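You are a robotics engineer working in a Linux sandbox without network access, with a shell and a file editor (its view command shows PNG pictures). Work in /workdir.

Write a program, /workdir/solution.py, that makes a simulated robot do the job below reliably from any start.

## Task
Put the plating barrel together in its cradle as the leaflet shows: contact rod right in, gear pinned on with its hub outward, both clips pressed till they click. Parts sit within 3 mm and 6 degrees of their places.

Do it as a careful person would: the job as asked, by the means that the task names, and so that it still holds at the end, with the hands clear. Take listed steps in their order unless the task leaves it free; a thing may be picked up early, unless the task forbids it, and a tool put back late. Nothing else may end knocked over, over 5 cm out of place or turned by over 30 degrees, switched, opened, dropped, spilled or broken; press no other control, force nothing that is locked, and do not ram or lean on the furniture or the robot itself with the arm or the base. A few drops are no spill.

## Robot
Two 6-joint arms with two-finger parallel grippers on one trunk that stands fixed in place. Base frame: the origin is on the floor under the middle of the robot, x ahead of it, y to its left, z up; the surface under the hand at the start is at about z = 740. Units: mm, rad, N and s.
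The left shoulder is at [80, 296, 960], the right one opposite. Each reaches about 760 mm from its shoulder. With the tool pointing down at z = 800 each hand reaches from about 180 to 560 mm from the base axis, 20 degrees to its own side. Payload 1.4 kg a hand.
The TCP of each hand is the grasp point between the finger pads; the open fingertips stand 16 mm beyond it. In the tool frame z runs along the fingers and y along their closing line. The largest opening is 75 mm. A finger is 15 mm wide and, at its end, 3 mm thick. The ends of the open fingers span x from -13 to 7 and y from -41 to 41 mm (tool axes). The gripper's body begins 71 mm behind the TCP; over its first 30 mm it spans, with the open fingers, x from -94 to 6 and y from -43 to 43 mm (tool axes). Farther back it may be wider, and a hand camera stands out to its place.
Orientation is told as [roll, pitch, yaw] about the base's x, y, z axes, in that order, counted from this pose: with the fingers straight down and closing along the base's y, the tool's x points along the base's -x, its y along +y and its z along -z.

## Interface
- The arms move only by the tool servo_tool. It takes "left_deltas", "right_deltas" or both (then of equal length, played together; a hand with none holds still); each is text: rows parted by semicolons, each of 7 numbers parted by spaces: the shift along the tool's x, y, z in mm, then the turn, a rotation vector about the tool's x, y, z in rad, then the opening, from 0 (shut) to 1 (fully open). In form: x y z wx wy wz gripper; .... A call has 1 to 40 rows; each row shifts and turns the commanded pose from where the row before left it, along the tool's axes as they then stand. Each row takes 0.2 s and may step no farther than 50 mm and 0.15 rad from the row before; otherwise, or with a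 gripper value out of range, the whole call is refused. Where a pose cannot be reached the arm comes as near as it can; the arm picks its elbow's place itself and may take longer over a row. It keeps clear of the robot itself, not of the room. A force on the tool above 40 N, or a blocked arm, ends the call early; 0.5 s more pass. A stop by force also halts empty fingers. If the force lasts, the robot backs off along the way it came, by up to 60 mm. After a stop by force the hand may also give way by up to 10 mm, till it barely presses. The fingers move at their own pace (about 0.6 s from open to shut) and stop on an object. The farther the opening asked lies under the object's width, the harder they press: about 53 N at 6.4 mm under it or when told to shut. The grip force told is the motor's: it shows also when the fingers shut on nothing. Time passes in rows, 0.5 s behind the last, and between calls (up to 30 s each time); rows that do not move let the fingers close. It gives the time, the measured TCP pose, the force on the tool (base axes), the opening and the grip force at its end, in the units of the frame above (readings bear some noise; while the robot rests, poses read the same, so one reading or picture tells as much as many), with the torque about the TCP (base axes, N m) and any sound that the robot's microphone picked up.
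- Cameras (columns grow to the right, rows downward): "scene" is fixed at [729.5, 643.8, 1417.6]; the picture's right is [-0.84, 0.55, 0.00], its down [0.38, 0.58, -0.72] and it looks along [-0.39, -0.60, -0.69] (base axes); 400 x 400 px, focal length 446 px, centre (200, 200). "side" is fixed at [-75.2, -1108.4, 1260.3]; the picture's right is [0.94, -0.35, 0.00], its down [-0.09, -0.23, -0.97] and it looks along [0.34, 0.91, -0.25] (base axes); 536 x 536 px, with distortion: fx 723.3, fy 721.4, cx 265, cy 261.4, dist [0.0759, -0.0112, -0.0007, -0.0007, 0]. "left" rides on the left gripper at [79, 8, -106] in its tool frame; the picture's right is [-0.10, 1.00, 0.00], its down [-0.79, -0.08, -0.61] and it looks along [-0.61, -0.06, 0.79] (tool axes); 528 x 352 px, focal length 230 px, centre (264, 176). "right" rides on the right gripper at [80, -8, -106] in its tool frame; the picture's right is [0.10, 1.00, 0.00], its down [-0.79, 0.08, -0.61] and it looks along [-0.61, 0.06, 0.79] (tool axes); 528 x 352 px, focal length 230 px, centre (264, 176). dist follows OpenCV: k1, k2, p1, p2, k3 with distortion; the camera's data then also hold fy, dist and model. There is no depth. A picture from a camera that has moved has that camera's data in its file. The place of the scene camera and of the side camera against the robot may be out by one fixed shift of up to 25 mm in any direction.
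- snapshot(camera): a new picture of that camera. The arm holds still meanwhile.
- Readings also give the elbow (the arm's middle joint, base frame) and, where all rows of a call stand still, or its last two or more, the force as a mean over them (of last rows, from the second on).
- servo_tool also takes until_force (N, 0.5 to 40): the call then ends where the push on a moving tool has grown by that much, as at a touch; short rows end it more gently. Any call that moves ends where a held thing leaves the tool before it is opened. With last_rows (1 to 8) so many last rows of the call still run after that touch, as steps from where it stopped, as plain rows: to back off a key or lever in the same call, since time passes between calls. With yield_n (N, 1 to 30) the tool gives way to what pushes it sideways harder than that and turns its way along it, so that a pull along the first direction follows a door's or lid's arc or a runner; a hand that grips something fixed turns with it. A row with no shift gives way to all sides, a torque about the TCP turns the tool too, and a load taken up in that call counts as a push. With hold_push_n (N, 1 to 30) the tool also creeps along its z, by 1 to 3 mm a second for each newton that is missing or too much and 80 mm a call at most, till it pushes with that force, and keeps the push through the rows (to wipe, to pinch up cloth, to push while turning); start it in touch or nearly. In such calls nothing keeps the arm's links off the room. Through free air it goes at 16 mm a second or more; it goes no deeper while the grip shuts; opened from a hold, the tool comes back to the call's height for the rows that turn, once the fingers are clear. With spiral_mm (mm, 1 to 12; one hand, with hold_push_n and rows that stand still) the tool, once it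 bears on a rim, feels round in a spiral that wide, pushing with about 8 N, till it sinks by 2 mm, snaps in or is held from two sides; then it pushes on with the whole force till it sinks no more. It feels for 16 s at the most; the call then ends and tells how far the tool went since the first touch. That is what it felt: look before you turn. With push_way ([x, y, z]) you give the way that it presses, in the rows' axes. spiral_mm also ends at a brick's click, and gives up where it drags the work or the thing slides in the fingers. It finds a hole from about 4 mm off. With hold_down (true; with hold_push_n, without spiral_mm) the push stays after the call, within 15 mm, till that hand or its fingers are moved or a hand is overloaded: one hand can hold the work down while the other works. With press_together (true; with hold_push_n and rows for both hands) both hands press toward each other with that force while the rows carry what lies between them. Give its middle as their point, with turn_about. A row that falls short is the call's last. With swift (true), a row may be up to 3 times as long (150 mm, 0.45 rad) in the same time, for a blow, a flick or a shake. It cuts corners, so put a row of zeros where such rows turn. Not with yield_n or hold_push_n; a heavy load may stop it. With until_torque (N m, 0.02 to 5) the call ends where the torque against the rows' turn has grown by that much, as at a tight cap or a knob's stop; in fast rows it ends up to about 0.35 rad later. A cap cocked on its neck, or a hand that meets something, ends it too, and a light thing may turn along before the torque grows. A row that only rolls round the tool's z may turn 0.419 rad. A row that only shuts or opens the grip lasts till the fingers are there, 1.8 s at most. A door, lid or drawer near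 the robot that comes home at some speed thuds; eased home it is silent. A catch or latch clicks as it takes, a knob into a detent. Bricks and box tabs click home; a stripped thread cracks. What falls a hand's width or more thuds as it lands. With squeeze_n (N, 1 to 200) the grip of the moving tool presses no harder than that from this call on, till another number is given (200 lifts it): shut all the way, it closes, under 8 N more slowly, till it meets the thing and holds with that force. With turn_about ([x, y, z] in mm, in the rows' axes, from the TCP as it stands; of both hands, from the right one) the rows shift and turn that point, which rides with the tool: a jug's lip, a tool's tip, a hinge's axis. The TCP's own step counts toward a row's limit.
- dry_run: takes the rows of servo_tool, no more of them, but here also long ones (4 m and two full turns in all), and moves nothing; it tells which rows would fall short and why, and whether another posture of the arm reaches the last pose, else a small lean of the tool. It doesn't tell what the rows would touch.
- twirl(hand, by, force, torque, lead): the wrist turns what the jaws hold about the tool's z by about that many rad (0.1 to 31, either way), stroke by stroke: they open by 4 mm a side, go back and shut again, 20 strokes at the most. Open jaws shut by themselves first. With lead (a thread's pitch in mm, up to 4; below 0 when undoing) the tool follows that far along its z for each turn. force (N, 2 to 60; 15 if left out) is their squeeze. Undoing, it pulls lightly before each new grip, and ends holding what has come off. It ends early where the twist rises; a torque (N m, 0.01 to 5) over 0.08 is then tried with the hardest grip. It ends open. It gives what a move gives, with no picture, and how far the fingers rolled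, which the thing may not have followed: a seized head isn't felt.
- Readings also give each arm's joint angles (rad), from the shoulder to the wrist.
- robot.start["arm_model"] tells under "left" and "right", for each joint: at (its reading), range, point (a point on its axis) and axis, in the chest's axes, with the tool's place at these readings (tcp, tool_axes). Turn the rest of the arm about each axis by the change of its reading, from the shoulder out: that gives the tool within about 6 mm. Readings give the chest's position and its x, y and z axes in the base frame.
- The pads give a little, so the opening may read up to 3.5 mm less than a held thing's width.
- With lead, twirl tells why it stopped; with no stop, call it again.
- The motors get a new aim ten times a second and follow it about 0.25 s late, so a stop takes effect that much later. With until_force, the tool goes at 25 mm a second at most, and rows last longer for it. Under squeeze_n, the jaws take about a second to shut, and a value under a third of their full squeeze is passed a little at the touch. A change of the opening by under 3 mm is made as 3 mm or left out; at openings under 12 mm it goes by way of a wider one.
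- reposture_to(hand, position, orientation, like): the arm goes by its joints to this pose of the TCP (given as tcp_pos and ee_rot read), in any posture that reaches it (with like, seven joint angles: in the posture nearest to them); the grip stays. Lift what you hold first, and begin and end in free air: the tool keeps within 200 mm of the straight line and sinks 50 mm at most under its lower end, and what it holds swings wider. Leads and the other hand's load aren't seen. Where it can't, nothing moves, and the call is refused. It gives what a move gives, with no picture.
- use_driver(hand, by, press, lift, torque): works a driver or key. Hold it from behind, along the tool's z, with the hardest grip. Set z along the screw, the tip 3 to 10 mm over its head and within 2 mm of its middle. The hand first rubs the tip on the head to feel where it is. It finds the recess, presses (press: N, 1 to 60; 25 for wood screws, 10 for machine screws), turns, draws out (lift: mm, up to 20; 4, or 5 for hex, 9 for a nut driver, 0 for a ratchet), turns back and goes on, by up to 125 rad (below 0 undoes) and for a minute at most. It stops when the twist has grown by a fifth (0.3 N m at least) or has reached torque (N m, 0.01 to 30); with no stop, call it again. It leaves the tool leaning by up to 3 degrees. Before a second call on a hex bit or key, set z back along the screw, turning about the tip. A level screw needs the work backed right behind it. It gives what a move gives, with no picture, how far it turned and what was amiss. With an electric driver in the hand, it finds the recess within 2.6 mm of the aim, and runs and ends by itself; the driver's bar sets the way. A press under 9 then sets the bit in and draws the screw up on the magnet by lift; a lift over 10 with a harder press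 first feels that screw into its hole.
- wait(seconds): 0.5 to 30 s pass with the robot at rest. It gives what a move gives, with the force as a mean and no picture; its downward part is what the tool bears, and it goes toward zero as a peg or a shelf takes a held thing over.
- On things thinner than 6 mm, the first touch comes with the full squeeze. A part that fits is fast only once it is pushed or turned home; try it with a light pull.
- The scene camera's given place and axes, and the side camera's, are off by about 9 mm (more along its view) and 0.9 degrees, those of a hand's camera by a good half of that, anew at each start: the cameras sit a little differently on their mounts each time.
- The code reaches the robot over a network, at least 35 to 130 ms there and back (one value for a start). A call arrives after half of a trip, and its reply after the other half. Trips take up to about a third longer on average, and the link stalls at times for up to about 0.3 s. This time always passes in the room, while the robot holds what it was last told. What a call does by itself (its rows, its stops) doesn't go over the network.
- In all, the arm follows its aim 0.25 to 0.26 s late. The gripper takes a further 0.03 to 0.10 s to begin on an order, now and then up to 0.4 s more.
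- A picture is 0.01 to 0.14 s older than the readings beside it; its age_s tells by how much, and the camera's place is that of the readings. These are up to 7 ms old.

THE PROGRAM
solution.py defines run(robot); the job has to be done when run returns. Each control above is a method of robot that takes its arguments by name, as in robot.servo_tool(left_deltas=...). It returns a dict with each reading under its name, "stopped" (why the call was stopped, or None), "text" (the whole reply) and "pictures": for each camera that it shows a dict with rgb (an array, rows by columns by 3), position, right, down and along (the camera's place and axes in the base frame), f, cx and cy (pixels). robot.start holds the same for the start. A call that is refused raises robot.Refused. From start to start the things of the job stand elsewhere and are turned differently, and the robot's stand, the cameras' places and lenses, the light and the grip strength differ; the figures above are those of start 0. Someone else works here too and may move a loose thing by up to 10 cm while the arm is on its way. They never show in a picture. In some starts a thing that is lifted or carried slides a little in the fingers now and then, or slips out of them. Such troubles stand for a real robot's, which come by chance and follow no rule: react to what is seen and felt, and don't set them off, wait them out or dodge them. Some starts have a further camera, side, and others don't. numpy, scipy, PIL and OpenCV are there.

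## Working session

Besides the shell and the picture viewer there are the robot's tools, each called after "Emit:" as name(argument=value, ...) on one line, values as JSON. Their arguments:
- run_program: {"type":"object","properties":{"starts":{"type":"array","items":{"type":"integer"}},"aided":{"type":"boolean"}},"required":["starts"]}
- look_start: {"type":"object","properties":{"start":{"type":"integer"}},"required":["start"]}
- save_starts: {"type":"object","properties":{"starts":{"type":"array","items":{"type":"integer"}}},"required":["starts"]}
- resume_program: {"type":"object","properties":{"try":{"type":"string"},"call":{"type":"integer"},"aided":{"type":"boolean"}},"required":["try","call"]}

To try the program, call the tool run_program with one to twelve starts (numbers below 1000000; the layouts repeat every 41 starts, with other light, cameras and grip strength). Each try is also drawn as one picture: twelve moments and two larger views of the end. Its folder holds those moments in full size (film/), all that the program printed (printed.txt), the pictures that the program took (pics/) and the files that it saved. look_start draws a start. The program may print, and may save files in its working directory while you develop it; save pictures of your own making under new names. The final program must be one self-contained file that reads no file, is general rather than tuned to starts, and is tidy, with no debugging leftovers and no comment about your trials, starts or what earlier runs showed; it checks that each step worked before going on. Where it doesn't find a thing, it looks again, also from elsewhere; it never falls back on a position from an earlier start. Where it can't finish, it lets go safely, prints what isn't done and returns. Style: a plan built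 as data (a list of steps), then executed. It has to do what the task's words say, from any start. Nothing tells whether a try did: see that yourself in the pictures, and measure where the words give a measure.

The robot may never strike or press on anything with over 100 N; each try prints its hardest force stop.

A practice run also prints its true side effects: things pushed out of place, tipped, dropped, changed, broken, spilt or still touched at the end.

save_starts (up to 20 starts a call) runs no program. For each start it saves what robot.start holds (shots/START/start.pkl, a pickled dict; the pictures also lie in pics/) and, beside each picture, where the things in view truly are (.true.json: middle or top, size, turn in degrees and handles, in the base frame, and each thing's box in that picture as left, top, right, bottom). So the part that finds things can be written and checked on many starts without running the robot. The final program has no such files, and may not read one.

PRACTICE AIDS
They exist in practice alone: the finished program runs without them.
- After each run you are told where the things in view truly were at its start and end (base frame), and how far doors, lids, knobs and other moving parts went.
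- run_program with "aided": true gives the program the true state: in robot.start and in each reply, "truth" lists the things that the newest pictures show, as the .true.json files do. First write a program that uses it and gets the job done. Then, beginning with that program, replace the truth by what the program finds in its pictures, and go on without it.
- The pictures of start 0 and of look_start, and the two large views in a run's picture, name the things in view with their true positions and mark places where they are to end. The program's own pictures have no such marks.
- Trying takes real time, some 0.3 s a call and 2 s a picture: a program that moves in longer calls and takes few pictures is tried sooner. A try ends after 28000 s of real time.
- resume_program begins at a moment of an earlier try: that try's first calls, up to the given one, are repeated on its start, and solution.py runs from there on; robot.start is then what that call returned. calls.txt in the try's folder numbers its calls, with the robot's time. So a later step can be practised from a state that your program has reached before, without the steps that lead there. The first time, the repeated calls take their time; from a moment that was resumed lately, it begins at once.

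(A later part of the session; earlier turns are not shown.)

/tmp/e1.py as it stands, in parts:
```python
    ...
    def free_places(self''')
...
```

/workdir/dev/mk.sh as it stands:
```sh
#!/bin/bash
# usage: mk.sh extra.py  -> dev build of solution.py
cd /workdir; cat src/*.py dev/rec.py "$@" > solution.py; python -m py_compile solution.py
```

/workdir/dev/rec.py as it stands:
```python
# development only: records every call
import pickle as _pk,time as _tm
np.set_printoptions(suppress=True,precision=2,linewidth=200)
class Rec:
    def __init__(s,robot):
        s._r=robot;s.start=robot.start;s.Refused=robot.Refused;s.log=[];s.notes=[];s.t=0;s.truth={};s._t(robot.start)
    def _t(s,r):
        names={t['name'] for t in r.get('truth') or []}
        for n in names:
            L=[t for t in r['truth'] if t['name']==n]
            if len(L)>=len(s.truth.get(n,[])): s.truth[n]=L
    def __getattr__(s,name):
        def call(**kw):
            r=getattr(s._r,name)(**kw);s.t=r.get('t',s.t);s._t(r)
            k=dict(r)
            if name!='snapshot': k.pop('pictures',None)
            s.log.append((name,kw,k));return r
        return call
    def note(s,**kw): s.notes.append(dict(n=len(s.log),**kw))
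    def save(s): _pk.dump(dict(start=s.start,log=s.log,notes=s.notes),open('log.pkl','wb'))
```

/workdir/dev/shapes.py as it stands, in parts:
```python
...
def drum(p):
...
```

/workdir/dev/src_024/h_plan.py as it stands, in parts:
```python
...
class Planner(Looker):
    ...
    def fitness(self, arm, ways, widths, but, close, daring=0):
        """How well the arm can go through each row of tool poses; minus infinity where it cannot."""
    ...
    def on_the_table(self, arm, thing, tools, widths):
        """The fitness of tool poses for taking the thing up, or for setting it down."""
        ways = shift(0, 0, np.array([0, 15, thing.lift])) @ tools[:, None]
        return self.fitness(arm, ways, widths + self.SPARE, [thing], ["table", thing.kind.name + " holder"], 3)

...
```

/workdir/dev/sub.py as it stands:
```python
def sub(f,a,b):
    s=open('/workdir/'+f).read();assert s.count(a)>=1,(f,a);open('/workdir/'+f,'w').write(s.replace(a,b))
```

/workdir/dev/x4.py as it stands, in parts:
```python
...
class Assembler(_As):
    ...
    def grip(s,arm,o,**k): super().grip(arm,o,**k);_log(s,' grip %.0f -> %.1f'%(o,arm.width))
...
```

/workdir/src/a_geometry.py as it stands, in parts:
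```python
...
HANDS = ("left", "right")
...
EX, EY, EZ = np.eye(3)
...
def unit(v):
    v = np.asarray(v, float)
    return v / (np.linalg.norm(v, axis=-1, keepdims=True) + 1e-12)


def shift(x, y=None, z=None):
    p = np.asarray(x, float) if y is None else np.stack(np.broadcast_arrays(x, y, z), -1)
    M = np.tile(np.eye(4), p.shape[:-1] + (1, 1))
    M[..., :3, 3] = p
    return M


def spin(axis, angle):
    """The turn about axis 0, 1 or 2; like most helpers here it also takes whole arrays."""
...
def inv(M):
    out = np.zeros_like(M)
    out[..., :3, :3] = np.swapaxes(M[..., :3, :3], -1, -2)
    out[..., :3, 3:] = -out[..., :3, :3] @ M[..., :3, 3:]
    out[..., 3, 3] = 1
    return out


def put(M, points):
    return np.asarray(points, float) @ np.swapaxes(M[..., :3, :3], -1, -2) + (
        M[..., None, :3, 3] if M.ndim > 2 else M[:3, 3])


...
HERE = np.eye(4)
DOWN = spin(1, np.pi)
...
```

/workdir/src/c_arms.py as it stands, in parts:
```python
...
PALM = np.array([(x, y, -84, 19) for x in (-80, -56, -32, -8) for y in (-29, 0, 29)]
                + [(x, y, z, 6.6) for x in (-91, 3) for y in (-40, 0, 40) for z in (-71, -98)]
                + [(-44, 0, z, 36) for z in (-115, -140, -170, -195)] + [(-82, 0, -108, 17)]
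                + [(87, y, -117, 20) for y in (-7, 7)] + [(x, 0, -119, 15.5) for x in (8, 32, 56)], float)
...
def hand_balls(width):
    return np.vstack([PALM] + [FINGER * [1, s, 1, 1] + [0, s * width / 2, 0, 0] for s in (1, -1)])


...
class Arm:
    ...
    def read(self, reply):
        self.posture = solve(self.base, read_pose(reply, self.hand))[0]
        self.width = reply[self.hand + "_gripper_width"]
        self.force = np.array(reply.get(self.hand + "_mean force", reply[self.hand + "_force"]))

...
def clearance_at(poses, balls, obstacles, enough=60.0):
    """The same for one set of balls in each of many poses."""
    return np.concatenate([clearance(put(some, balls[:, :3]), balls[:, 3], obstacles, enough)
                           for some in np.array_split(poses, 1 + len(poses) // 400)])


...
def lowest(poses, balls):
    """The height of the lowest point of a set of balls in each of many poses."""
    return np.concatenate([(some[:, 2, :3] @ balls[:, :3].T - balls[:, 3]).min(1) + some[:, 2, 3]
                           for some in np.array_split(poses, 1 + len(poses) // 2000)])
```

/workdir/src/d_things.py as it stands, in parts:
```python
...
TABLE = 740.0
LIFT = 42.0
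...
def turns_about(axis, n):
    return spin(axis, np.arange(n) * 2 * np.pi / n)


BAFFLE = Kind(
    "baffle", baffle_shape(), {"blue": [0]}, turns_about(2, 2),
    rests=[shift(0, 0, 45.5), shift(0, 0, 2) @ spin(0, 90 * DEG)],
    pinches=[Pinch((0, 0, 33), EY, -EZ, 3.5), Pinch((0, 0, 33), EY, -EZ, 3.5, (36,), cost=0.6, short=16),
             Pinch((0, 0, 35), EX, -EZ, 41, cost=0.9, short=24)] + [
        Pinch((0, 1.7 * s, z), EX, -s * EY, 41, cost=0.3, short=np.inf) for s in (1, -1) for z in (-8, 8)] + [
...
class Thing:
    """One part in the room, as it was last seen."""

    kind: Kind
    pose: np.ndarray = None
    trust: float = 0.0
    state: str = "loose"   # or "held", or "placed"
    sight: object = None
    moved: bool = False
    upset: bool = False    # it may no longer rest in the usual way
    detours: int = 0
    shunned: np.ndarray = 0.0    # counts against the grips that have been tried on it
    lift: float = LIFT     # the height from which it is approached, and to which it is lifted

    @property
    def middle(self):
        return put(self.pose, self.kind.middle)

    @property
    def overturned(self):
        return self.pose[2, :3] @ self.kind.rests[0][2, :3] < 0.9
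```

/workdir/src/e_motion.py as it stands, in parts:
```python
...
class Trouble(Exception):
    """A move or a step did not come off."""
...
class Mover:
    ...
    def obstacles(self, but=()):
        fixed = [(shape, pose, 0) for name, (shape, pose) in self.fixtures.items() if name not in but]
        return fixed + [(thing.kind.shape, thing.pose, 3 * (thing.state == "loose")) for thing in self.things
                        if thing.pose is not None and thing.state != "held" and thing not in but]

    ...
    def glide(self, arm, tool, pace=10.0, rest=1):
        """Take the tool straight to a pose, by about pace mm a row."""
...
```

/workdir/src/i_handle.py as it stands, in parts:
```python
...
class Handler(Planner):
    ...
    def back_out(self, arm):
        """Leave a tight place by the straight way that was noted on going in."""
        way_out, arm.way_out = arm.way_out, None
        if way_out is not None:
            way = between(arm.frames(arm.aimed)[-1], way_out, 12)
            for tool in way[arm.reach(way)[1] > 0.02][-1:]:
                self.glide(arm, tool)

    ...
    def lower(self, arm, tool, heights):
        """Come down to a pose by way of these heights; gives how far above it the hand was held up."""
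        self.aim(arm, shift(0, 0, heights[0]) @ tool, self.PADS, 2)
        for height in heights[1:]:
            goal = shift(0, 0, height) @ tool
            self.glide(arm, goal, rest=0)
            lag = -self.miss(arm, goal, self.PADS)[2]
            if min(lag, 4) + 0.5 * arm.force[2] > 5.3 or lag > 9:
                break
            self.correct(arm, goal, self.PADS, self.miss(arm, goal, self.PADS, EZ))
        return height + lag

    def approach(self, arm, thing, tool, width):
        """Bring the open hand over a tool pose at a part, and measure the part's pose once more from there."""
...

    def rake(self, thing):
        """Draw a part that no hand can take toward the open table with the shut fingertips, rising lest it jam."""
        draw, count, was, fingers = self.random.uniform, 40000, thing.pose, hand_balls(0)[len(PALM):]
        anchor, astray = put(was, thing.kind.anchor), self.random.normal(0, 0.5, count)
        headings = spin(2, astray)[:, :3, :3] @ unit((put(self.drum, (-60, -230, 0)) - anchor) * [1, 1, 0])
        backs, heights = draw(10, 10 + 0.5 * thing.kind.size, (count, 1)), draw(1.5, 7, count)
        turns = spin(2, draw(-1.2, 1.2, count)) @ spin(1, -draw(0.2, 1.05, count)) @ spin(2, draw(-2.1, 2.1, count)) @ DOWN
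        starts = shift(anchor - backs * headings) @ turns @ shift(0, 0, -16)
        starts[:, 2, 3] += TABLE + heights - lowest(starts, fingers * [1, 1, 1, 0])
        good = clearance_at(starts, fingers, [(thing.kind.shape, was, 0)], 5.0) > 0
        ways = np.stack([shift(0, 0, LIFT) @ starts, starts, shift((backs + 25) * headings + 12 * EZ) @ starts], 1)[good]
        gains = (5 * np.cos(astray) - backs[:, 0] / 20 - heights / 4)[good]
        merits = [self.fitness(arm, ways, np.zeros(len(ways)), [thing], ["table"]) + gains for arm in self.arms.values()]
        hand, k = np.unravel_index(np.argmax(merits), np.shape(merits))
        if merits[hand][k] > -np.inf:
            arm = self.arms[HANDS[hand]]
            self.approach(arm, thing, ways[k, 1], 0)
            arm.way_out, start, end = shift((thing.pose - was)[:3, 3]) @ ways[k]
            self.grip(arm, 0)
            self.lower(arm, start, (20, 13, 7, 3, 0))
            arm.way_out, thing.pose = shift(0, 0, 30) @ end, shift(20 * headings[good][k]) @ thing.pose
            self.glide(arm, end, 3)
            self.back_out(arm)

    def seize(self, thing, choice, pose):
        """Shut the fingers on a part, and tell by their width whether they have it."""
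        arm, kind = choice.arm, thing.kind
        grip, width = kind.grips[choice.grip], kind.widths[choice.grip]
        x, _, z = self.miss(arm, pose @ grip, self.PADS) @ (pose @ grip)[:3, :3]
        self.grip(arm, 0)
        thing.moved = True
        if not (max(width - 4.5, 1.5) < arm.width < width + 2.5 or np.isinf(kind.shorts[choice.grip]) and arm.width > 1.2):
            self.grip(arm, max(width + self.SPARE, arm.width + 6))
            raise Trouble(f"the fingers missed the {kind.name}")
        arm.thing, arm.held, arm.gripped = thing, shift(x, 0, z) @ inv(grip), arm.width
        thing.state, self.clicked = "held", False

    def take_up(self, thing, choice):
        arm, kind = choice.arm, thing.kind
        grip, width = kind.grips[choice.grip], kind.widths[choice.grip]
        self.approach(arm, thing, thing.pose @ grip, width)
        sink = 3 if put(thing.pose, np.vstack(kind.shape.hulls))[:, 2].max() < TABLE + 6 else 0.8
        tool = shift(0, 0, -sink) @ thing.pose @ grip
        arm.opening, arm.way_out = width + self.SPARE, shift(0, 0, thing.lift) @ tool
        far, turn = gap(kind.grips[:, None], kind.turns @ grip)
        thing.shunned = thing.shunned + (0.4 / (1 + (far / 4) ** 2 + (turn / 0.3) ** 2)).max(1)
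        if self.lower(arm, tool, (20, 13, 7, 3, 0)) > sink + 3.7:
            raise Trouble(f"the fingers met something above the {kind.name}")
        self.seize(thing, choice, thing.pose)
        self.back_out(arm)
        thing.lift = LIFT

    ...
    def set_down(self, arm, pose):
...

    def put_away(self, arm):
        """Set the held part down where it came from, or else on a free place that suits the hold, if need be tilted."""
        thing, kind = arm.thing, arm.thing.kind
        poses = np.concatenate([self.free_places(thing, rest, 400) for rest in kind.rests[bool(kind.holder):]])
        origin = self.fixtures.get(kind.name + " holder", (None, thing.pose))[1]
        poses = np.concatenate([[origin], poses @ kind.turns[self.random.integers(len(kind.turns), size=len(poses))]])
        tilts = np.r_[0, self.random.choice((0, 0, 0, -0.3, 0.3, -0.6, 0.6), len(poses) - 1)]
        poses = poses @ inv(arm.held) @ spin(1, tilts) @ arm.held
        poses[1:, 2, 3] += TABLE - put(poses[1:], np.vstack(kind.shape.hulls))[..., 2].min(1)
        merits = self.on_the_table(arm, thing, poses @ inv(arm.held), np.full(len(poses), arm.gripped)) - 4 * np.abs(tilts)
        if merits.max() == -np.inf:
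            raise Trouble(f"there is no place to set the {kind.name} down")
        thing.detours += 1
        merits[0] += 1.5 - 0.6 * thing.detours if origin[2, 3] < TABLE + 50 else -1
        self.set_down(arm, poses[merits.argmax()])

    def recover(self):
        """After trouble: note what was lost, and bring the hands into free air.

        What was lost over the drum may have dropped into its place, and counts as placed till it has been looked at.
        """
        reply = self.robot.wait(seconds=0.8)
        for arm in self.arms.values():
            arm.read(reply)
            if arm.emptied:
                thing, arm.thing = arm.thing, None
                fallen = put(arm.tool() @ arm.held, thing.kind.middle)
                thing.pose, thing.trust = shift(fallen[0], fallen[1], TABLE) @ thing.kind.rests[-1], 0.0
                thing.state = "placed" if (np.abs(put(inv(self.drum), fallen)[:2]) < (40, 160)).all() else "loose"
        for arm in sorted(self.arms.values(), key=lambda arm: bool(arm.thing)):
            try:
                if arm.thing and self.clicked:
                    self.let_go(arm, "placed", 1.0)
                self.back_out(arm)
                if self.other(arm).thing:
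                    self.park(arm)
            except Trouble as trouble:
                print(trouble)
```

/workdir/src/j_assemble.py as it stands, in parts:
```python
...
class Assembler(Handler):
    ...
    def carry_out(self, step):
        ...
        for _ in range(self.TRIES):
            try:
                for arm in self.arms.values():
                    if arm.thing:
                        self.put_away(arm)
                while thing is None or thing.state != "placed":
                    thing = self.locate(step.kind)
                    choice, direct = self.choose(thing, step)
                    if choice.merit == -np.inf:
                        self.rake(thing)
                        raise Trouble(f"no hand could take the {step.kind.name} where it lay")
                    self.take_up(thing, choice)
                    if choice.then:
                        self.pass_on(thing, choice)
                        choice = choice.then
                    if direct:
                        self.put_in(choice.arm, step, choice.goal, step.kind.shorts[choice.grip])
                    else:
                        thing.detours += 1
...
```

```bash
cd /workdir; export OMP_NUM_THREADS=1; cat > /tmp/e4.py <<'EOF'
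exec(open('/workdir/dev/sub.py').read())
f='src/i_handle.py'
sub(f,"        for height in heights[1:]:\n","        for height in (*heights[1:], -3, -6):\n")
sub(f,"> 5.3 or lag > 9:","> 5.3 or lag > 9 or height <= 0 and height + lag < 3.5:")
s=open('/workdir/'+f).read()
a=s.index('    def rake(self');b=s.index('    def seize(self')
s=s[:a]+'''    def rake(self, thing, count=30000):
        """Draw a part that no hand can take well toward the open table with the shut fingertips, rising lest it jam."""
        kind, was, draw, fingers = thing.kind, thing.pose, self.random.uniform, hand_balls(0)[len(PALM):]
        anchor, tall = put(was, kind.anchor), min(thing.height, 13)
        homeward = unit((put(self.drum, (-60, 230 * np.sign(anchor[1] - self.drum[1, 3]), 0)) - anchor) * [1, 1, 0])
        headings = turns_about(2, 36)[:, :3, :3] @ homeward
        gains = 5 * headings @ homeward + 0.25 * clearance_at(shift(25 * headings) @ was, kind.balls, self.obstacles([thing]), 12.0)
        likely = self.random.choice(36, count, p=np.exp(gains) / np.exp(gains).sum())
        headings, backs, heights = headings[likely], draw(10, 10 + 0.6 * kind.size, (count, 1)), draw(0.3, 0.7, count) * tall - 2
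        turns = spin(2, draw(-1.2, 1.2, count)) @ spin(1, -draw(0.2, 1.05, count)) @ spin(2, draw(-2.1, 2.1, count)) @ DOWN
        starts = shift(anchor - backs * headings) @ turns @ shift(0, 0, -16)
        starts[:, 2, 3] += TABLE + heights - lowest(starts, fingers * [1, 1, 1, 0])
        good = clearance_at(starts, fingers, [(kind.shape, was, 0)], 5.0) > 0
        ways = np.stack([shift(0, 0, LIFT) @ starts, starts, shift((backs + 25) * headings + (tall - 2) * EZ) @ starts], 1)[good]
        gains = (gains[likely] - backs[:, 0] / 20 - heights / 4)[good]
        merits = [self.fitness(arm, ways + 2 * np.outer(np.r_[EZ, 0], HERE[3]), np.zeros(len(ways)), [thing], ["table"]) + gains
                  for arm in self.arms.values()]
        hand, k = np.unravel_index(np.argmax(merits), np.shape(merits))
        thing.rakings += 1
        if merits[hand][k] > -np.inf:
            arm = self.arms[HANDS[hand]]
            self.approach(arm, thing, ways[k, 1], 0)
            arm.way_out, start, end = shift((thing.pose - was)[:3, 3]) @ ways[k]
            self.grip(arm, 0)
            self.lower(arm, start, (20, 13, 7, 3, 0))
            arm.way_out, thing.pose, thing.shunned = shift(0, 0, 30) @ end, shift(20 * headings[good][k]) @ thing.pose, 0.0
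            self.glide(arm, end, 3)
            self.back_out(arm)

'''.replace("ways + 2 * np.outer(np.r_[EZ, 0], HERE[3])","shift(0, 0, 2) @ ways")+s[b:]
a=s.index('    def put_away(self');b=s.index('    def recover(self')
s=s[:a]+'''    def put_away(self, arm):
        """Set the held part down where it came from, or else on a free place that suits the hold, if need be tilted."""
        thing, kind = arm.thing, arm.thing.kind
        origins = self.fixtures.get(kind.name + " holder", (None, thing.pose))[1] @ kind.turns
        poses = np.concatenate([self.free_places(thing, rest, 400) for rest in kind.rests])
        poses = poses @ kind.turns[self.random.integers(len(kind.turns), size=len(poses))]
        tilts = self.random.choice((0, 0, 0, -0.3, 0.3, -0.6, 0.6), len(poses))
        poses = poses @ inv(arm.held) @ spin(1, tilts) @ arm.held
        poses[:, 2, 3] += TABLE - put(poses, np.vstack(kind.shape.hulls))[..., 2].min(1)
        thing.detours += 1
        homely = -1 if origins[0, 2, 3] > TABLE + 50 else 4 if kind is BAFFLE else 1.5 - 0.6 * thing.detours
        poses, gains = np.concatenate([origins, poses]), np.r_[np.full(len(origins), homely), -4 * np.abs(tilts)]
        merits = self.on_the_table(arm, thing, poses @ inv(arm.held), np.full(len(poses), arm.gripped)) + gains
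        if merits.max() == -np.inf:
            raise Trouble(f"there is no place to set the {kind.name} down")
        self.set_down(arm, poses[merits.argmax()])

'''+s[b:]
open('/workdir/'+f,'w').write(s)
sub(f,"        sink = 3 if put(thing.pose, np.vstack(kind.shape.hulls))[:, 2].max() < TABLE + 6 else 0.8\n","        sink = 3 if thing.height < 6 else 0.8\n")
f='src/d_things.py'
sub(f,"    detours: int = 0\n","    detours: int = 0\n    rakings: int = 0\n")
sub(f,'''    @property
    def overturned''','''    @property
    def height(self):
        return put(self.pose, np.vstack(self.kind.shape.hulls))[:, 2].max() - TABLE

    @property
    def overturned''')
f='src/j_assemble.py'
sub(f,'''                    if choice.merit == -np.inf:
                        self.rake(thing)
                        raise Trouble(f"no hand could take the {step.kind.name} where it lay")''','''                    if choice.merit < -2.7 - thing.rakings and (choice.merit == -np.inf or thing.height < 35):
                        self.rake(thing)
                        raise Trouble(f"the {step.kind.name} lay badly for both hands")''')
EOF
python /tmp/e4.py; grep -h "choose" runs/02[0-6]*/trace.txt | awk '{print $7}' | sort -n | head -30 | tr '\n' ' '; (python dev/t16.py "range(40)" > /tmp/t16.out 2>&1 &) ; sleep 5; cat dev/layouts.py | head -30
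```

```text
-7.0 -4.5 -4.1 -3.8 -3.6 -3.5 -3.4 -3.4 -3.2 -3.1 -3.0 -2.9 -2.9 -2.7 -2.6 -2.5 -2.5 -2.4 -2.3 -2.3 -2.3 -2.3 -2.0 -2.0 -1.9 -1.9 -1.8 -1.8 -1.6 -1.6 import json,glob,numpy as np
def layout(s):
    th={}
    for f in glob.glob(f'/workdir/shots/{s}/pics/*.true.json'):
        for t in json.load(open(f))['things']:
            th.setdefault(t['name'],{})[tuple(t['centre'])]=t
    th={k:list(v.values()) for k,v in th.items()};D=None
    for n,o in(('barrel drum',(0,13)),('baffle plate',(120,-130)),('contact rod',(-100,-173))):
        if n in th: D=np.array(th[n][0]['centre'][:2])+o;break
    return D,th
if __name__=='__main__':
  for s in range(40):
    D,th=layout(s)
    if D is None: print(s,list(th));continue
    o=f'{s:2d} D {D[0]:.0f},{D[1]:4.0f} '
    for n in('barrel door','drive gear','lock pin','door clip'):
        for t in th.get(n,[]):
            c=np.array(t['centre'][:2])-D;o+=f"|{n.split()[1][0]} {c[0]:4.0f},{c[1]:4.0f},{t['yaw']:4.0f}"
    ex=[n for n in th if n not in('barrel door','drive gear','lock pin','door clip','barrel drum','baffle plate','contact rod')]
    for n in ex:
        t=th[n][0];c=np.array(t['centre'][:2])-D;o+=f"|{n[:4]} {c[0]:4.0f},{c[1]:4.0f},{t['yaw']:4.0f}"
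    print(o)
```

```bash
cd /workdir; grep -A7 -E "choose.*merit -(2\.[3-9]|[3-6])" runs/02[0-5]*/trace.txt | grep -E "choose|TROUB|grip 0" | cut -c6-170; grep -B1 -E "choose.*merit -(2\.[3-9]|[3-6])" runs/02[0-5]*/trace.txt | grep locate | cut -c6-100
```

```text
020_start20/trace.txt:290  502s choose right detour merit -3.1 width 7 lean 48 spot cpu 50
020_start20/trace.txt-301  525s  grip 0 -> 0.0
020_start20/trace.txt-302  527s TROUBLE Trouble('the fingers missed the pin')
020_start20/trace.txt-341  639s TROUBLE Trouble('the pin was not found')
023_start61/trace.txt:225  432s choose right detour merit -2.3 width 7 lean 48 spot cpu 47
023_start61/trace.txt-236  455s  grip 0 -> 1.9
024_start62/trace.txt:846 1896s choose left detour merit -2.5 width 16 lean 12 spot cpu 542
024_start62/trace.txt-856 1928s TROUBLE Trouble('the fingers met something above the clip')
024_start62/trace.txt:862 1949s choose left detour merit -2.9 width 16 lean 13 spot cpu 552
024_start62/trace.txt-873 1982s TROUBLE Trouble('the fingers met something above the clip')
024_start62/trace.txt:879 2003s choose left detour merit -3.4 width 16 lean 14 spot cpu 561
024_start62/trace.txt-889 2033s TROUBLE Trouble('the fingers met something above the clip')
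024_start62/trace.txt:895 2054s choose left detour merit -3.6 width 16 lean 12 spot cpu 570
024_start62/trace.txt-902 2081s TROUBLE Trouble('the fingers met something above the clip')
024_start62/trace.txt:908 2100s choose left detour merit -4.1 width 16 lean 13 spot cpu 580
024_start62/trace.txt-918 2133s TROUBLE Trouble('the fingers met something above the clip')
024_start62/trace.txt:924 2153s choose left detour merit -4.5 width 16 lean 13 spot cpu 589
024_start62/trace.txt-934 2185s TROUBLE Trouble('the fingers met something above the clip')
024_start65/trace.txt:1145 3758s choose right detour merit -2.3 width 16 lean 12 spot cpu 1124
024_start65/trace.txt-1155 3778s  grip 0 -> 16.6
024_start68/trace.txt:609 1611s choose right detour merit -2.5 width 16 lean 29 spot cpu 524
024_start68/trace.txt-619 1631s  grip 0 -> 16.8
024_start70/trace.txt:1065 2942s choose right detour merit -2.3 width 16 lean 12 spot cpu 703
024_start70/trace.txt-1074 2968s TROUBLE Trouble('the fingers met something above the clip')
024_start70/trace.txt-1078 2973s choose left direct merit -inf width 16 lean -11 spot cpu 711
024_start71/trace.txt:840 2672s choose left detour merit -2.3 width 16 lean 19 spot cpu 776
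024_start71/trace.txt-850 2707s TROUBLE Trouble('the fingers met something above the clip')
024_start71/trace.txt:855 2723s choose left detour merit -2.7 width 16 lean 14 spot cpu 786
024_start71/trace.txt-864 2754s TROUBLE Trouble('the fingers met something above the clip')
024_start71/trace.txt:869 2771s choose left detour merit -3.0 width 16 lean 19 spot cpu 798
024_start71/trace.txt-878 2804s TROUBLE Trouble('the fingers met something above the clip')
024_start71/trace.txt:883 2821s choose left detour merit -3.4 width 16 lean 14 spot cpu 810
024_start71/trace.txt-892 2852s TROUBLE Trouble('the fingers met something above the clip')
024_start71/trace.txt:897 2869s choose right detour merit -3.8 width 16 lean 20 spot cpu 820
024_start71/trace.txt-907 2890s  grip 0 -> 16.8
024_start71/trace.txt-911 2899s TROUBLE Trouble('the clip slipped out of the fingers')
024_start73/trace.txt:586 1459s choose right detour merit -3.5 width 16 lean -6 spot cpu 489
024_start73/trace.txt-594 1476s  grip 0 -> 16.8
024_start73/trace.txt-598 1483s TROUBLE Trouble('the clip slipped out of the fingers')
024_start73/trace.txt:617 1546s choose right detour merit -2.6 width 16 lean -6 spot cpu 539
024_start73/trace.txt-624 1564s TROUBLE Trouble('the fingers met something above the clip')
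020_start20/trace.txt-290  502s locate pin 0.47 [43 -116 -62] [ 2.3 -0.1  0.4]
023_start61/trace.txt-225  432s locate pin 0.41 [44 -117 -62] [ 3.3 -1.5  0.3]
```

```bash
sleep 570; cat /tmp/t16.out
```

```text
 0 495, 100 |b4 L 24 2.2 |c6 L 23 1.0 |g26 R-36 1.4 |p13 R 36 1.9> |p13 R 36 1.6 |d12 L -0 1.6 |c14 L 24 1.2 |c16 L 42 0.6 24s
 1 495, 100 |b4 L 24 2.2 |c6 L 23 1.0 |g26 R-36 1.4 |p13 R 30 1.4 |d12 L 18 1.7 |c16 L 30 0.6 |c14 R 12 2.2> |c16 L 12 1.8 21s
 2 445,   0 |b4 L 24 2.2 |c18 L 30 2.1 |g26 R 42 1.7 |p13 R 36 2.1> |p13 R 36 1.7 |d12 L 18 1.7 |c16 R 18 1.7 |c16 R 30 1.1 25s
 3 445, 100 |b4 L 12 2.2 |c18 L 24 1.7 |g26 R-36 1.4 |p13 R 36 1.8 |d12 L 12 2.1 |c16 R 36 0.9 |c14 L 18 1.5 16s
 4 445, -50 |b4 R 24 2.2 |c18 L 30 2.1 |g26 R 42 1.8 |p41 R 36 0.7> |p13 R 36 1.7 |d12 R 12 2.0 |c16 R 12 2.1 |c16 R 24 1.7 22s
 5 395,  50 |b4 L 12 2.3 |c18 L 30 2.0 |g26 R-36 1.5 |p23 R 36 0.3> |p13 R 36 1.7 |d12 R 24 1.6 |c16 R 18 1.8 |c16 R 30 1.1 24s
 6 395, 100 |b4 L 12 2.3 |c18 L 24 1.6 |g26 R-30 1.3 |p19 L 12 1.4> |p13 L 48 1.2 |d12 L 12 2.1 |c16 L 12 2.1 |c16 L  6 1.8 28s
 7 445,   0 |b4 L 24 2.2 |c18 L 30 2.1 |g26 R 48 1.5 |p13 R 24 0.3 |d12 L 18 1.6 |c16 R 12 1.9 |c16 R 30 1.1 16s
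 8 445,  50 |b4 L 24 2.2 |c18 L 30 2.1 |g26 R 42 1.6 |p13 R 42 1.5> |p13 R 30 1.3 |d12 L 12 2.0 |c14 L 18 1.4 |c16 R 42 0.6 28s
 9 545,   0 |b4 L 42 1.7 |c6 L 21 1.0 |g26 R 42 1.8 |p23 R 42 -0.5> |p13 R 36 1.7 |d32 R 42 0.4 |c16 R 30 0.5> |c14 R 36 0.5 |c14 R 48 0.0 29s
10 545, 100 |b4 L 36 2.0 |c6 L 21 1.0 |g26 R-36 1.4 |p42 R 48 -2.9> |p13 R 36 1.3 |d32 L 24 1.0 |c14 L 36 0.5 |c16 R 12 1.5> |c14 L 24 1.2 21s
11 445,   0 |b4 L 24 2.2 |c18 L 30 2.1 |g26 R 42 1.8 |p19 R 18 1.3> |p13 R 36 1.7 |d32 R 18 1.5 |c16 R 12 1.9 |c16 R 30 1.1 27s
12 395,   0 |b4 L 24 2.2 |c18 L 30 2.1 |g26 R 42 1.7 |p7 R  6 1.0> |p13 R 36 1.7 |d12 L  6 1.6 |c14 R 12 1.7 |c16 R 18 1.9 26s
13 545, 100 |b4 L 36 2.0 |c6 L 21 1.0 |g26 R-36 1.4 |p13 R 30 1.5> |p13 R 36 1.3 |d32 L 24 1.0 |c14 R 48 -0.1 |c16 R 12 1.5> |c14 L 24 1.3 29s
14 495, -50 |b4 R 36 2.0 |c6 L 23 1.0 |g26 R 42 1.6 |p7 R 30 0.3> |p13 R 36 1.7 |d32 L 36 0.6 |c16 R 24 1.6 |c14 R 30 0.7 24s
15 495,  50 |b4 L 36 2.0 |c6 L 23 1.0 |g26 R 42 1.6 |p13 R 36 1.6 |d12 L 30 1.4 |c14 R 30 0.7 |c16 R 54 0.3 13s
16 395,   0 |b4 L 24 2.2 |c18 L 30 2.1 |g26 R 42 1.8 |p13 R 36 1.8 |d12 R 12 2.1 |c14 R 12 1.7 |c16 R 18 1.8 17s
17 495,   0 |b4 R 36 2.0 |c6 L 23 1.0 |g26 R 42 1.7 |p23 R 36 0.3> |p13 R 36 1.7 |d12 R 36 1.1 |c14 R 24 1.2 |c16 R 48 0.4 21s
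18 395,   0 |b4 L 24 2.2 |c18 L 30 2.1 |g26 R 48 1.5 |p13 R 36 1.8 |d12 L 18 1.8 |c16 R 18 1.8 |c16 R 18 1.8 16s
19 495,   0 |b4 R 36 2.0 |c6 L 23 1.0 |g26 R 42 1.8 |p13 R 30 1.6> |p13 R 30 1.7 |d50 R 48 -0.6> |d12 R 36 1.1 |c14 R 24 1.2 |c16 R 12 1.5> |c14 L 24 1.2 39s
20 595,  50 |b4 L 48 1.5 |c6 L 14 0.3 |g26 R 42 1.7 |p7 R 48 -2.6> |p13 R-18 0.6 |d32 L 42 0.4 |c14 R 54 -0.1 |c16 R 18 0.4> |c14 L 36 0.3 25s
21 395, 100 |b4 L 12 2.3 |c18 L 24 1.6 |g26 R-36 1.4 |p13 R-18 0.6 |d12 L  6 1.7 |c16 R 24 1.6 |c16 L 12 1.8 18s
22 445, 150 |b4 L 12 2.3 |c18 L 24 1.9 |g26 R-36 1.4 |p41 R 36 -0.2> |p13 L 36 1.7 |d12 L 12 2.1 |c16 L 18 1.8 |c14 L 24 1.2 25s
23 395,  50 |b4 L 12 2.3 |c18 L 30 2.0 |g26 R-30 1.4 |p41 L 12 1.6> |p13 R 36 1.7 |d12 L -0 1.8 |c14 R 18 1.5 |c16 L 30 1.1 31s
```

```bash
sleep 400; tail -n +22 /tmp/t16.out
```

```text
21 395, 100 |b4 L 12 2.3 |c18 L 24 1.6 |g26 R-36 1.4 |p13 R-18 0.6 |d12 L  6 1.7 |c16 R 24 1.6 |c16 L 12 1.8 18s
22 445, 150 |b4 L 12 2.3 |c18 L 24 1.9 |g26 R-36 1.4 |p41 R 36 -0.2> |p13 L 36 1.7 |d12 L 12 2.1 |c16 L 18 1.8 |c14 L 24 1.2 25s
23 395,  50 |b4 L 12 2.3 |c18 L 30 2.0 |g26 R-30 1.4 |p41 L 12 1.6> |p13 R 36 1.7 |d12 L -0 1.8 |c14 R 18 1.5 |c16 L 30 1.1 31s
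24 495,   0 |b4 R 36 2.0 |c6 L 23 1.0 |g26 R 42 1.8 |p19 R 30 0.8> |p13 R 36 1.7 |d12 R 36 1.1 |c14 R 24 1.2 |c16 R 48 0.4 20s
25 545,   0 |b4 L 42 1.7 |c6 L 21 1.0 |g26 R 42 1.7 |p7 R 36 -1.2> |p13 R 36 1.7 |d32 L 42 0.5 |c14 R 36 0.5 |c14 R 48 0.0 21s
26 495,  50 |b4 L 36 2.0 |c6 L 23 1.0 |g26 R 42 1.7 |p13 R 36 1.5> |p13 R 36 1.4 |d12 L 30 1.4 |c14 R 30 0.7 |c14 R 12 1.9> |c16 L 24 1.6 32s
27 395, 150 |b4 L 12 2.3 |c18 L 24 1.8 |g26 R-24 0.8 |p13 L 36 1.5 |d32 L 12 1.7 |c14 L 12 1.7 |c16 L 12 2.1 18s
28 495, 100 |b4 L 24 2.2 |c6 L 23 1.0 |g26 R-36 1.4 |p13 L-84 -inf |d12 L 18 1.7 |c14 L 36 0.5 |c16 L 48 0.4 14s
29 495,   0 |b4 R 36 2.0 |c6 L 23 1.0 |g26 R 42 1.8 |p13 R 36 1.8 |d12 L 36 1.1 |c14 R 24 1.0 |c16 R 48 0.4 13s
30 395, 150 |b4 L 12 2.3 |c18 L 24 1.8 |g26 R-36 1.5 |p13 R 36 1.8 |d12 L 12 2.1 |c14 L 12 1.7 |c16 L 30 1.1 17s
31 445, -50 |b4 R 24 2.2 |c18 L 30 2.1 |g26 R 42 1.8 |p19 R 12 1.0> |p13 R 36 1.7 |d12 R 12 2.0 |c16 R 12 1.2 |c16 R 24 1.7 21s
32 495,  50 |b4 L 36 2.0 |c6 L 23 1.0 |g26 R 42 1.6 |p13 R 36 1.8 |d12 L 30 1.4 |c14 R 30 0.7 |c16 L 42 0.6 13s
33 495,   0 |b4 R 36 2.0 |c6 L 23 1.0 |g26 R 42 1.8 |p13 R 36 1.3> |p13 R 30 1.7 |d12 L 36 1.1 |c14 R 24 1.2 |c16 R 48 0.4 25s
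34 495,   0 |b4 R 36 2.0 |c6 L 23 1.0 |g26 R 42 1.7 |p13 R 30 2.0> |p13 R 36 1.7 |d12 R 36 1.1 |c14 R 24 1.2 |c16 R 48 0.4 20s
35 445,   0 |b4 L 24 2.2 |c18 L 30 2.1 |g26 R 42 1.7 |p23 R 30 -0.1> |p13 R 36 1.7 |d12 R 18 1.7 |c16 R 12 1.9 |c16 R 30 1.1 22s
36 545, 100 |b4 L 36 2.0 |c6 L 21 1.0 |g26 R-36 1.4 |p41 R 24 1.1> |p13 R 36 1.3 |d32 R 12 1.2> |d32 L 24 1.0 |c14 R 48 -0.0 |c14 L 24 1.2 30s
37 545,   0 |b4 L 42 1.7 |c6 L 21 1.0 |g26 R 42 1.8 |p13 R 30 2.0> |p13 R 36 1.7 |d32 L 42 0.4 |c14 R 36 0.5 |c14 R 48 0.0 23s
38 445,   0 |b4 L 24 2.2 |c18 L 30 2.1 |g26 R 42 1.6 |p13 R 36 2.0> |p13 R 36 1.7 |d12 L 18 1.7 |c14 R 12 1.6 |c16 R 30 1.1 25s
39 445,  50 |b4 L 24 2.2 |c18 L 30 2.1 |g26 R 42 1.7 |p13 R-18 0.6 |d12 L 12 2.0 |c14 R 24 1.2 |c16 R 42 0.6 17s
```

```bash
cd /workdir; bash dev/mk.sh dev/x4.py; cp -r src dev/src_027
```

```text
(no output)
```

Emit:
run_program(starts=[92,133,102,143,69,110,66,50], aided=true)

```text
start 92: the program ran to its end; ended at 930 s after 452 calls; force stops 0; side effects: none; picture: runs/027_start92/film.png
truly, at the start (base frame, mm): baffle plate middle [425.0, 230.0, 785.0], turned -90.0 degrees; contact rod middle [645.0, 273.0, 755.0], turned 90.0 degrees; drive gear middle [416.0, -45.0, 749.0], turned -67.0 degrees; lock pin middle [639.0, 1.0, 746.0], turned -96.0 degrees; barrel door middle [427.0, 114.0, 753.0], turned -73.0 degrees; door clip middle [521.0, -64.0, 755.0], turned -110.0 degrees; door clip middle [554.0, -217.0, 755.0], turned -25.0 degrees; barrel drum middle [545.0, 87.0, 814.0], turned -90.0 degrees
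truly, at the end (base frame, mm): baffle plate middle [546.0, 100.0, 812.0], turned -93.0 degrees; contact rod middle [546.0, 144.0, 808.0], turned -178.0 degrees; drive gear middle [546.0, 6.0, 808.0], turned 146.0 degrees; lock pin middle [546.0, -11.0, 813.0], turned -158.0 degrees; barrel door middle [546.0, 100.0, 867.0], turned -90.0 degrees; door clip middle [546.0, 55.0, 867.0], turned -91.0 degrees; door clip middle [546.0, 145.0, 867.0], turned -89.0 degrees
The barrel is put together.
t 930 cpu 128 MB 261

start 133: the program ran to its end; ended at 956 s after 490 calls; force stops 0; side effects: none; picture: runs/027_start133/film.png
truly, at the start (base frame, mm): baffle plate middle [425.0, 230.0, 785.0], turned -90.0 degrees; contact rod middle [645.0, 274.0, 755.0], turned 90.0 degrees; drive gear middle [416.0, -45.0, 749.0], turned -67.0 degrees; lock pin middle [639.0, 1.0, 746.0], turned -96.0 degrees; barrel door middle [427.0, 114.0, 753.0], turned -73.0 degrees; door clip middle [521.0, -63.0, 755.0], turned -110.0 degrees; door clip middle [554.0, -216.0, 755.0], turned -25.0 degrees
truly, at the end (base frame, mm): baffle plate middle [545.0, 99.0, 812.0], turned -97.0 degrees; contact rod middle [545.0, 143.0, 808.0], turned -179.0 degrees; drive gear middle [545.0, 5.0, 808.0], turned 121.0 degrees; lock pin middle [545.0, -12.0, 813.0], turned 169.0 degrees; barrel door middle [546.0, 99.0, 867.0], turned -90.0 degrees; door clip middle [545.0, 54.0, 867.0], turned -91.0 degrees; door clip middle [546.0, 144.0, 867.0], turned 89.0 degrees
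pin through the shaft: the fingers missed the pin
The barrel is put together.
t 956 cpu 129 MB 272

start 102: the program ran to its end; ended at 729 s after 290 calls; force stops 0; side effects: none; picture: runs/027_start102/film.png
truly, at the start (base frame, mm): baffle plate middle [475.0, 180.0, 785.0], turned -90.0 degrees; contact rod middle [695.0, 224.0, 755.0], turned 90.0 degrees; drive gear middle [467.0, -78.0, 749.0], turned -78.0 degrees; lock pin middle [637.0, -65.0, 746.0], turned -69.0 degrees; barrel door middle [495.0, 64.0, 753.0], turned 96.0 degrees; door clip middle [569.0, -113.0, 755.0], turned -94.0 degrees; door clip middle [488.0, -214.0, 755.0], turned -178.0 degrees; barrel drum middle [595.0, 37.0, 814.0], turned -90.0 degrees
truly, at the end (base frame, mm): baffle plate middle [595.0, 50.0, 812.0], turned -91.0 degrees; contact rod middle [596.0, 94.0, 808.0], turned -178.0 degrees; drive gear middle [594.0, -44.0, 808.0], turned 179.0 degrees; lock pin middle [679.0, -19.0, 746.0], turned 28.0 degrees; barrel door middle [495.0, 64.0, 753.0], turned 96.0 degrees; door clip middle [569.0, -113.0, 755.0], turned -94.0 degrees; door clip middle [488.0, -214.0, 755.0], turned -178.0 degrees
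pin through the shaft: the pin is not where it was
pin through the shaft: the fingers missed the pin
pin through the shaft: the fingers missed the pin
pin through the shaft: the pin lay badly for both hands
pin through the shaft: the pin lay badly for both hands
pin through the shaft: the pin lay badly for both hands
pin through the shaft: the pin lay badly for both hands
pin through the shaft: the pin lay badly for both hands
gave up on the pin
Not done: pin through the shaft; door onto the collar; clip at the gear's end; clip at the rod's end
t 729 cpu 170 MB 272

start 143: the program ran to its end; ended at 1398 s after 709 calls; force stops 0; side effects: none; picture: runs/027_start143/film.png
truly, at the start (base frame, mm): baffle plate middle [475.0, 180.0, 785.0], turned -90.0 degrees; contact rod middle [695.0, 224.0, 755.0], turned 90.0 degrees; drive gear middle [467.0, -78.0, 749.0], turned -78.0 degrees; lock pin middle [637.0, -65.0, 746.0], turned -69.0 degrees; barrel door middle [495.0, 64.0, 753.0], turned 96.0 degrees; door clip middle [569.0, -113.0, 755.0], turned -94.0 degrees; door clip middle [488.0, -214.0, 755.0], turned -178.0 degrees
truly, at the end (base frame, mm): baffle plate middle [595.0, 49.0, 812.0], turned 119.0 degrees; contact rod middle [594.0, 96.0, 808.0], turned -1.0 degrees; drive gear middle [596.0, -45.0, 808.0], turned -179.0 degrees; lock pin middle [596.0, -62.0, 813.0], turned 83.0 degrees; barrel door middle [595.0, 49.0, 867.0], turned 91.0 degrees; door clip middle [596.0, 5.0, 867.0], turned -90.0 degrees; door clip middle [595.0, 95.0, 867.0], turned 90.0 degrees
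pin through the shaft: the pin lay badly for both hands
pin through the shaft: the pin lay badly for both hands
pin through the shaft: the pin is not in its place
pin through the shaft: the pin has slid in the fingers
pin through the shaft: there is no place to set the pin down
pin through the shaft: the pin has slid in the fingers
pin through the shaft: the pin has slid in the fingers
The barrel is put together.
t 1398 cpu 223 MB 284

start 69: the program ran to its end; ended at 960 s after 448 calls; force stops 0; side effects: none; picture: runs/027_start69/film.png
truly, at the start (base frame, mm): baffle plate middle [375.0, 230.0, 785.0], turned -90.0 degrees; contact rod middle [595.0, 274.0, 755.0], turned 90.0 degrees; drive gear middle [367.0, -86.0, 749.0], turned -75.0 degrees; lock pin middle [750.0, -142.0, 746.0], turned -143.0 degrees; barrel door middle [377.0, 53.0, 753.0], turned 101.0 degrees; door clip middle [496.0, -104.0, 755.0], turned -116.0 degrees; door clip middle [457.0, -195.0, 755.0], turned -69.0 degrees; barrel drum middle [495.0, 87.0, 814.0], turned -90.0 degrees
truly, at the end (base frame, mm): baffle plate middle [495.0, 99.0, 812.0], turned -96.0 degrees; contact rod middle [495.0, 144.0, 808.0], turned -6.0 degrees; drive gear middle [495.0, 4.0, 808.0], turned 155.0 degrees; lock pin middle [495.0, -12.0, 813.0], turned 9.0 degrees; barrel door middle [495.0, 99.0, 867.0], turned 90.0 degrees; door clip middle [495.0, 144.0, 867.0], turned -90.0 degrees; door clip middle [495.0, 54.0, 867.0], turned 90.0 degrees
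pin through the shaft: the pin lay badly for both hands
The barrel is put together.
t 960 cpu 129 MB 243

start 110: the program ran to its end; ended at 967 s after 460 calls; force stops 0; side effects: none; picture: runs/027_start110/film.png
truly, at the start (base frame, mm): baffle plate middle [375.0, 230.0, 785.0], turned -90.0 degrees; contact rod middle [595.0, 273.0, 755.0], turned 90.0 degrees; drive gear middle [367.0, -86.0, 749.0], turned -75.0 degrees; lock pin middle [750.0, -142.0, 746.0], turned -143.0 degrees; barrel door middle [377.0, 53.0, 753.0], turned 101.0 degrees; door clip middle [495.0, -105.0, 755.0], turned -116.0 degrees; door clip middle [457.0, -195.0, 755.0], turned -69.0 degrees
truly, at the end (base frame, mm): baffle plate middle [496.0, 101.0, 812.0], turned 95.0 degrees; contact rod middle [496.0, 145.0, 808.0], turned -174.0 degrees; drive gear middle [496.0, 6.0, 808.0], turned 146.0 degrees; lock pin middle [496.0, -11.0, 813.0], turned 49.0 degrees; barrel door middle [496.0, 100.0, 867.0], turned 90.0 degrees; door clip middle [496.0, 55.0, 867.0], turned -91.0 degrees; door clip middle [496.0, 145.0, 867.0], turned -90.0 degrees
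pin through the shaft: the pin lay badly for both hands
The barrel is put together.
t 967 cpu 128 MB 251

start 66: the program ran to its end; ended at 835 s after 442 calls; force stops 0; side effects: none; picture: runs/027_start66/film.png
truly, at the start (base frame, mm): baffle plate middle [425.0, 130.0, 785.0], turned -90.0 degrees; contact rod middle [645.0, 174.0, 755.0], turned 90.0 degrees; drive gear middle [431.0, -176.0, 749.0], turned 58.0 degrees; lock pin middle [634.0, -87.0, 746.0], turned 177.0 degrees; barrel door middle [415.0, 3.0, 753.0], turned -72.0 degrees; door clip middle [535.0, -217.0, 755.0], turned -148.0 degrees; door clip middle [519.0, -288.0, 755.0], turned 140.0 degrees
truly, at the end (base frame, mm): baffle plate middle [544.0, 1.0, 812.0], turned 91.0 degrees; contact rod middle [544.0, 44.0, 808.0], turned -174.0 degrees; drive gear middle [543.0, -94.0, 808.0], turned 122.0 degrees; lock pin middle [543.0, -111.0, 813.0], turned -168.0 degrees; barrel door middle [544.0, 0.0, 867.0], turned -90.0 degrees; door clip middle [545.0, 45.0, 867.0], turned -90.0 degrees; door clip middle [544.0, -45.0, 867.0], turned 90.0 degrees
The barrel is put together.
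t 835 cpu 115 MB 260

start 50: the program ran to its end; ended at 866 s after 468 calls; force stops 0; side effects: none; picture: runs/027_start50/film.png
truly, at the start (base frame, mm): baffle plate middle [425.0, 130.0, 785.0], turned -90.0 degrees; contact rod middle [645.0, 173.0, 755.0], turned 90.0 degrees; drive gear middle [527.0, -185.0, 749.0], turned -105.0 degrees; lock pin middle [671.0, -116.0, 746.0], turned -11.0 degrees; barrel door middle [415.0, -75.0, 753.0], turned 148.0 degrees; door clip middle [616.0, -182.0, 755.0], turned 16.0 degrees; door clip middle [504.0, -295.0, 755.0], turned 174.0 degrees; barrel drum middle [545.0, -13.0, 814.0], turned -90.0 degrees
truly, at the end (base frame, mm): baffle plate middle [544.0, 1.0, 812.0], turned 91.0 degrees; contact rod middle [544.0, 44.0, 808.0], turned -173.0 degrees; drive gear middle [545.0, -93.0, 808.0], turned -179.0 degrees; lock pin middle [544.0, -111.0, 813.0], turned 161.0 degrees; barrel door middle [545.0, 1.0, 867.0], turned 90.0 degrees; door clip middle [544.0, -44.0, 867.0], turned 90.0 degrees; door clip middle [544.0, 46.0, 867.0], turned 90.0 degrees
The barrel is put together.
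t 866 cpu 125 MB 265
```

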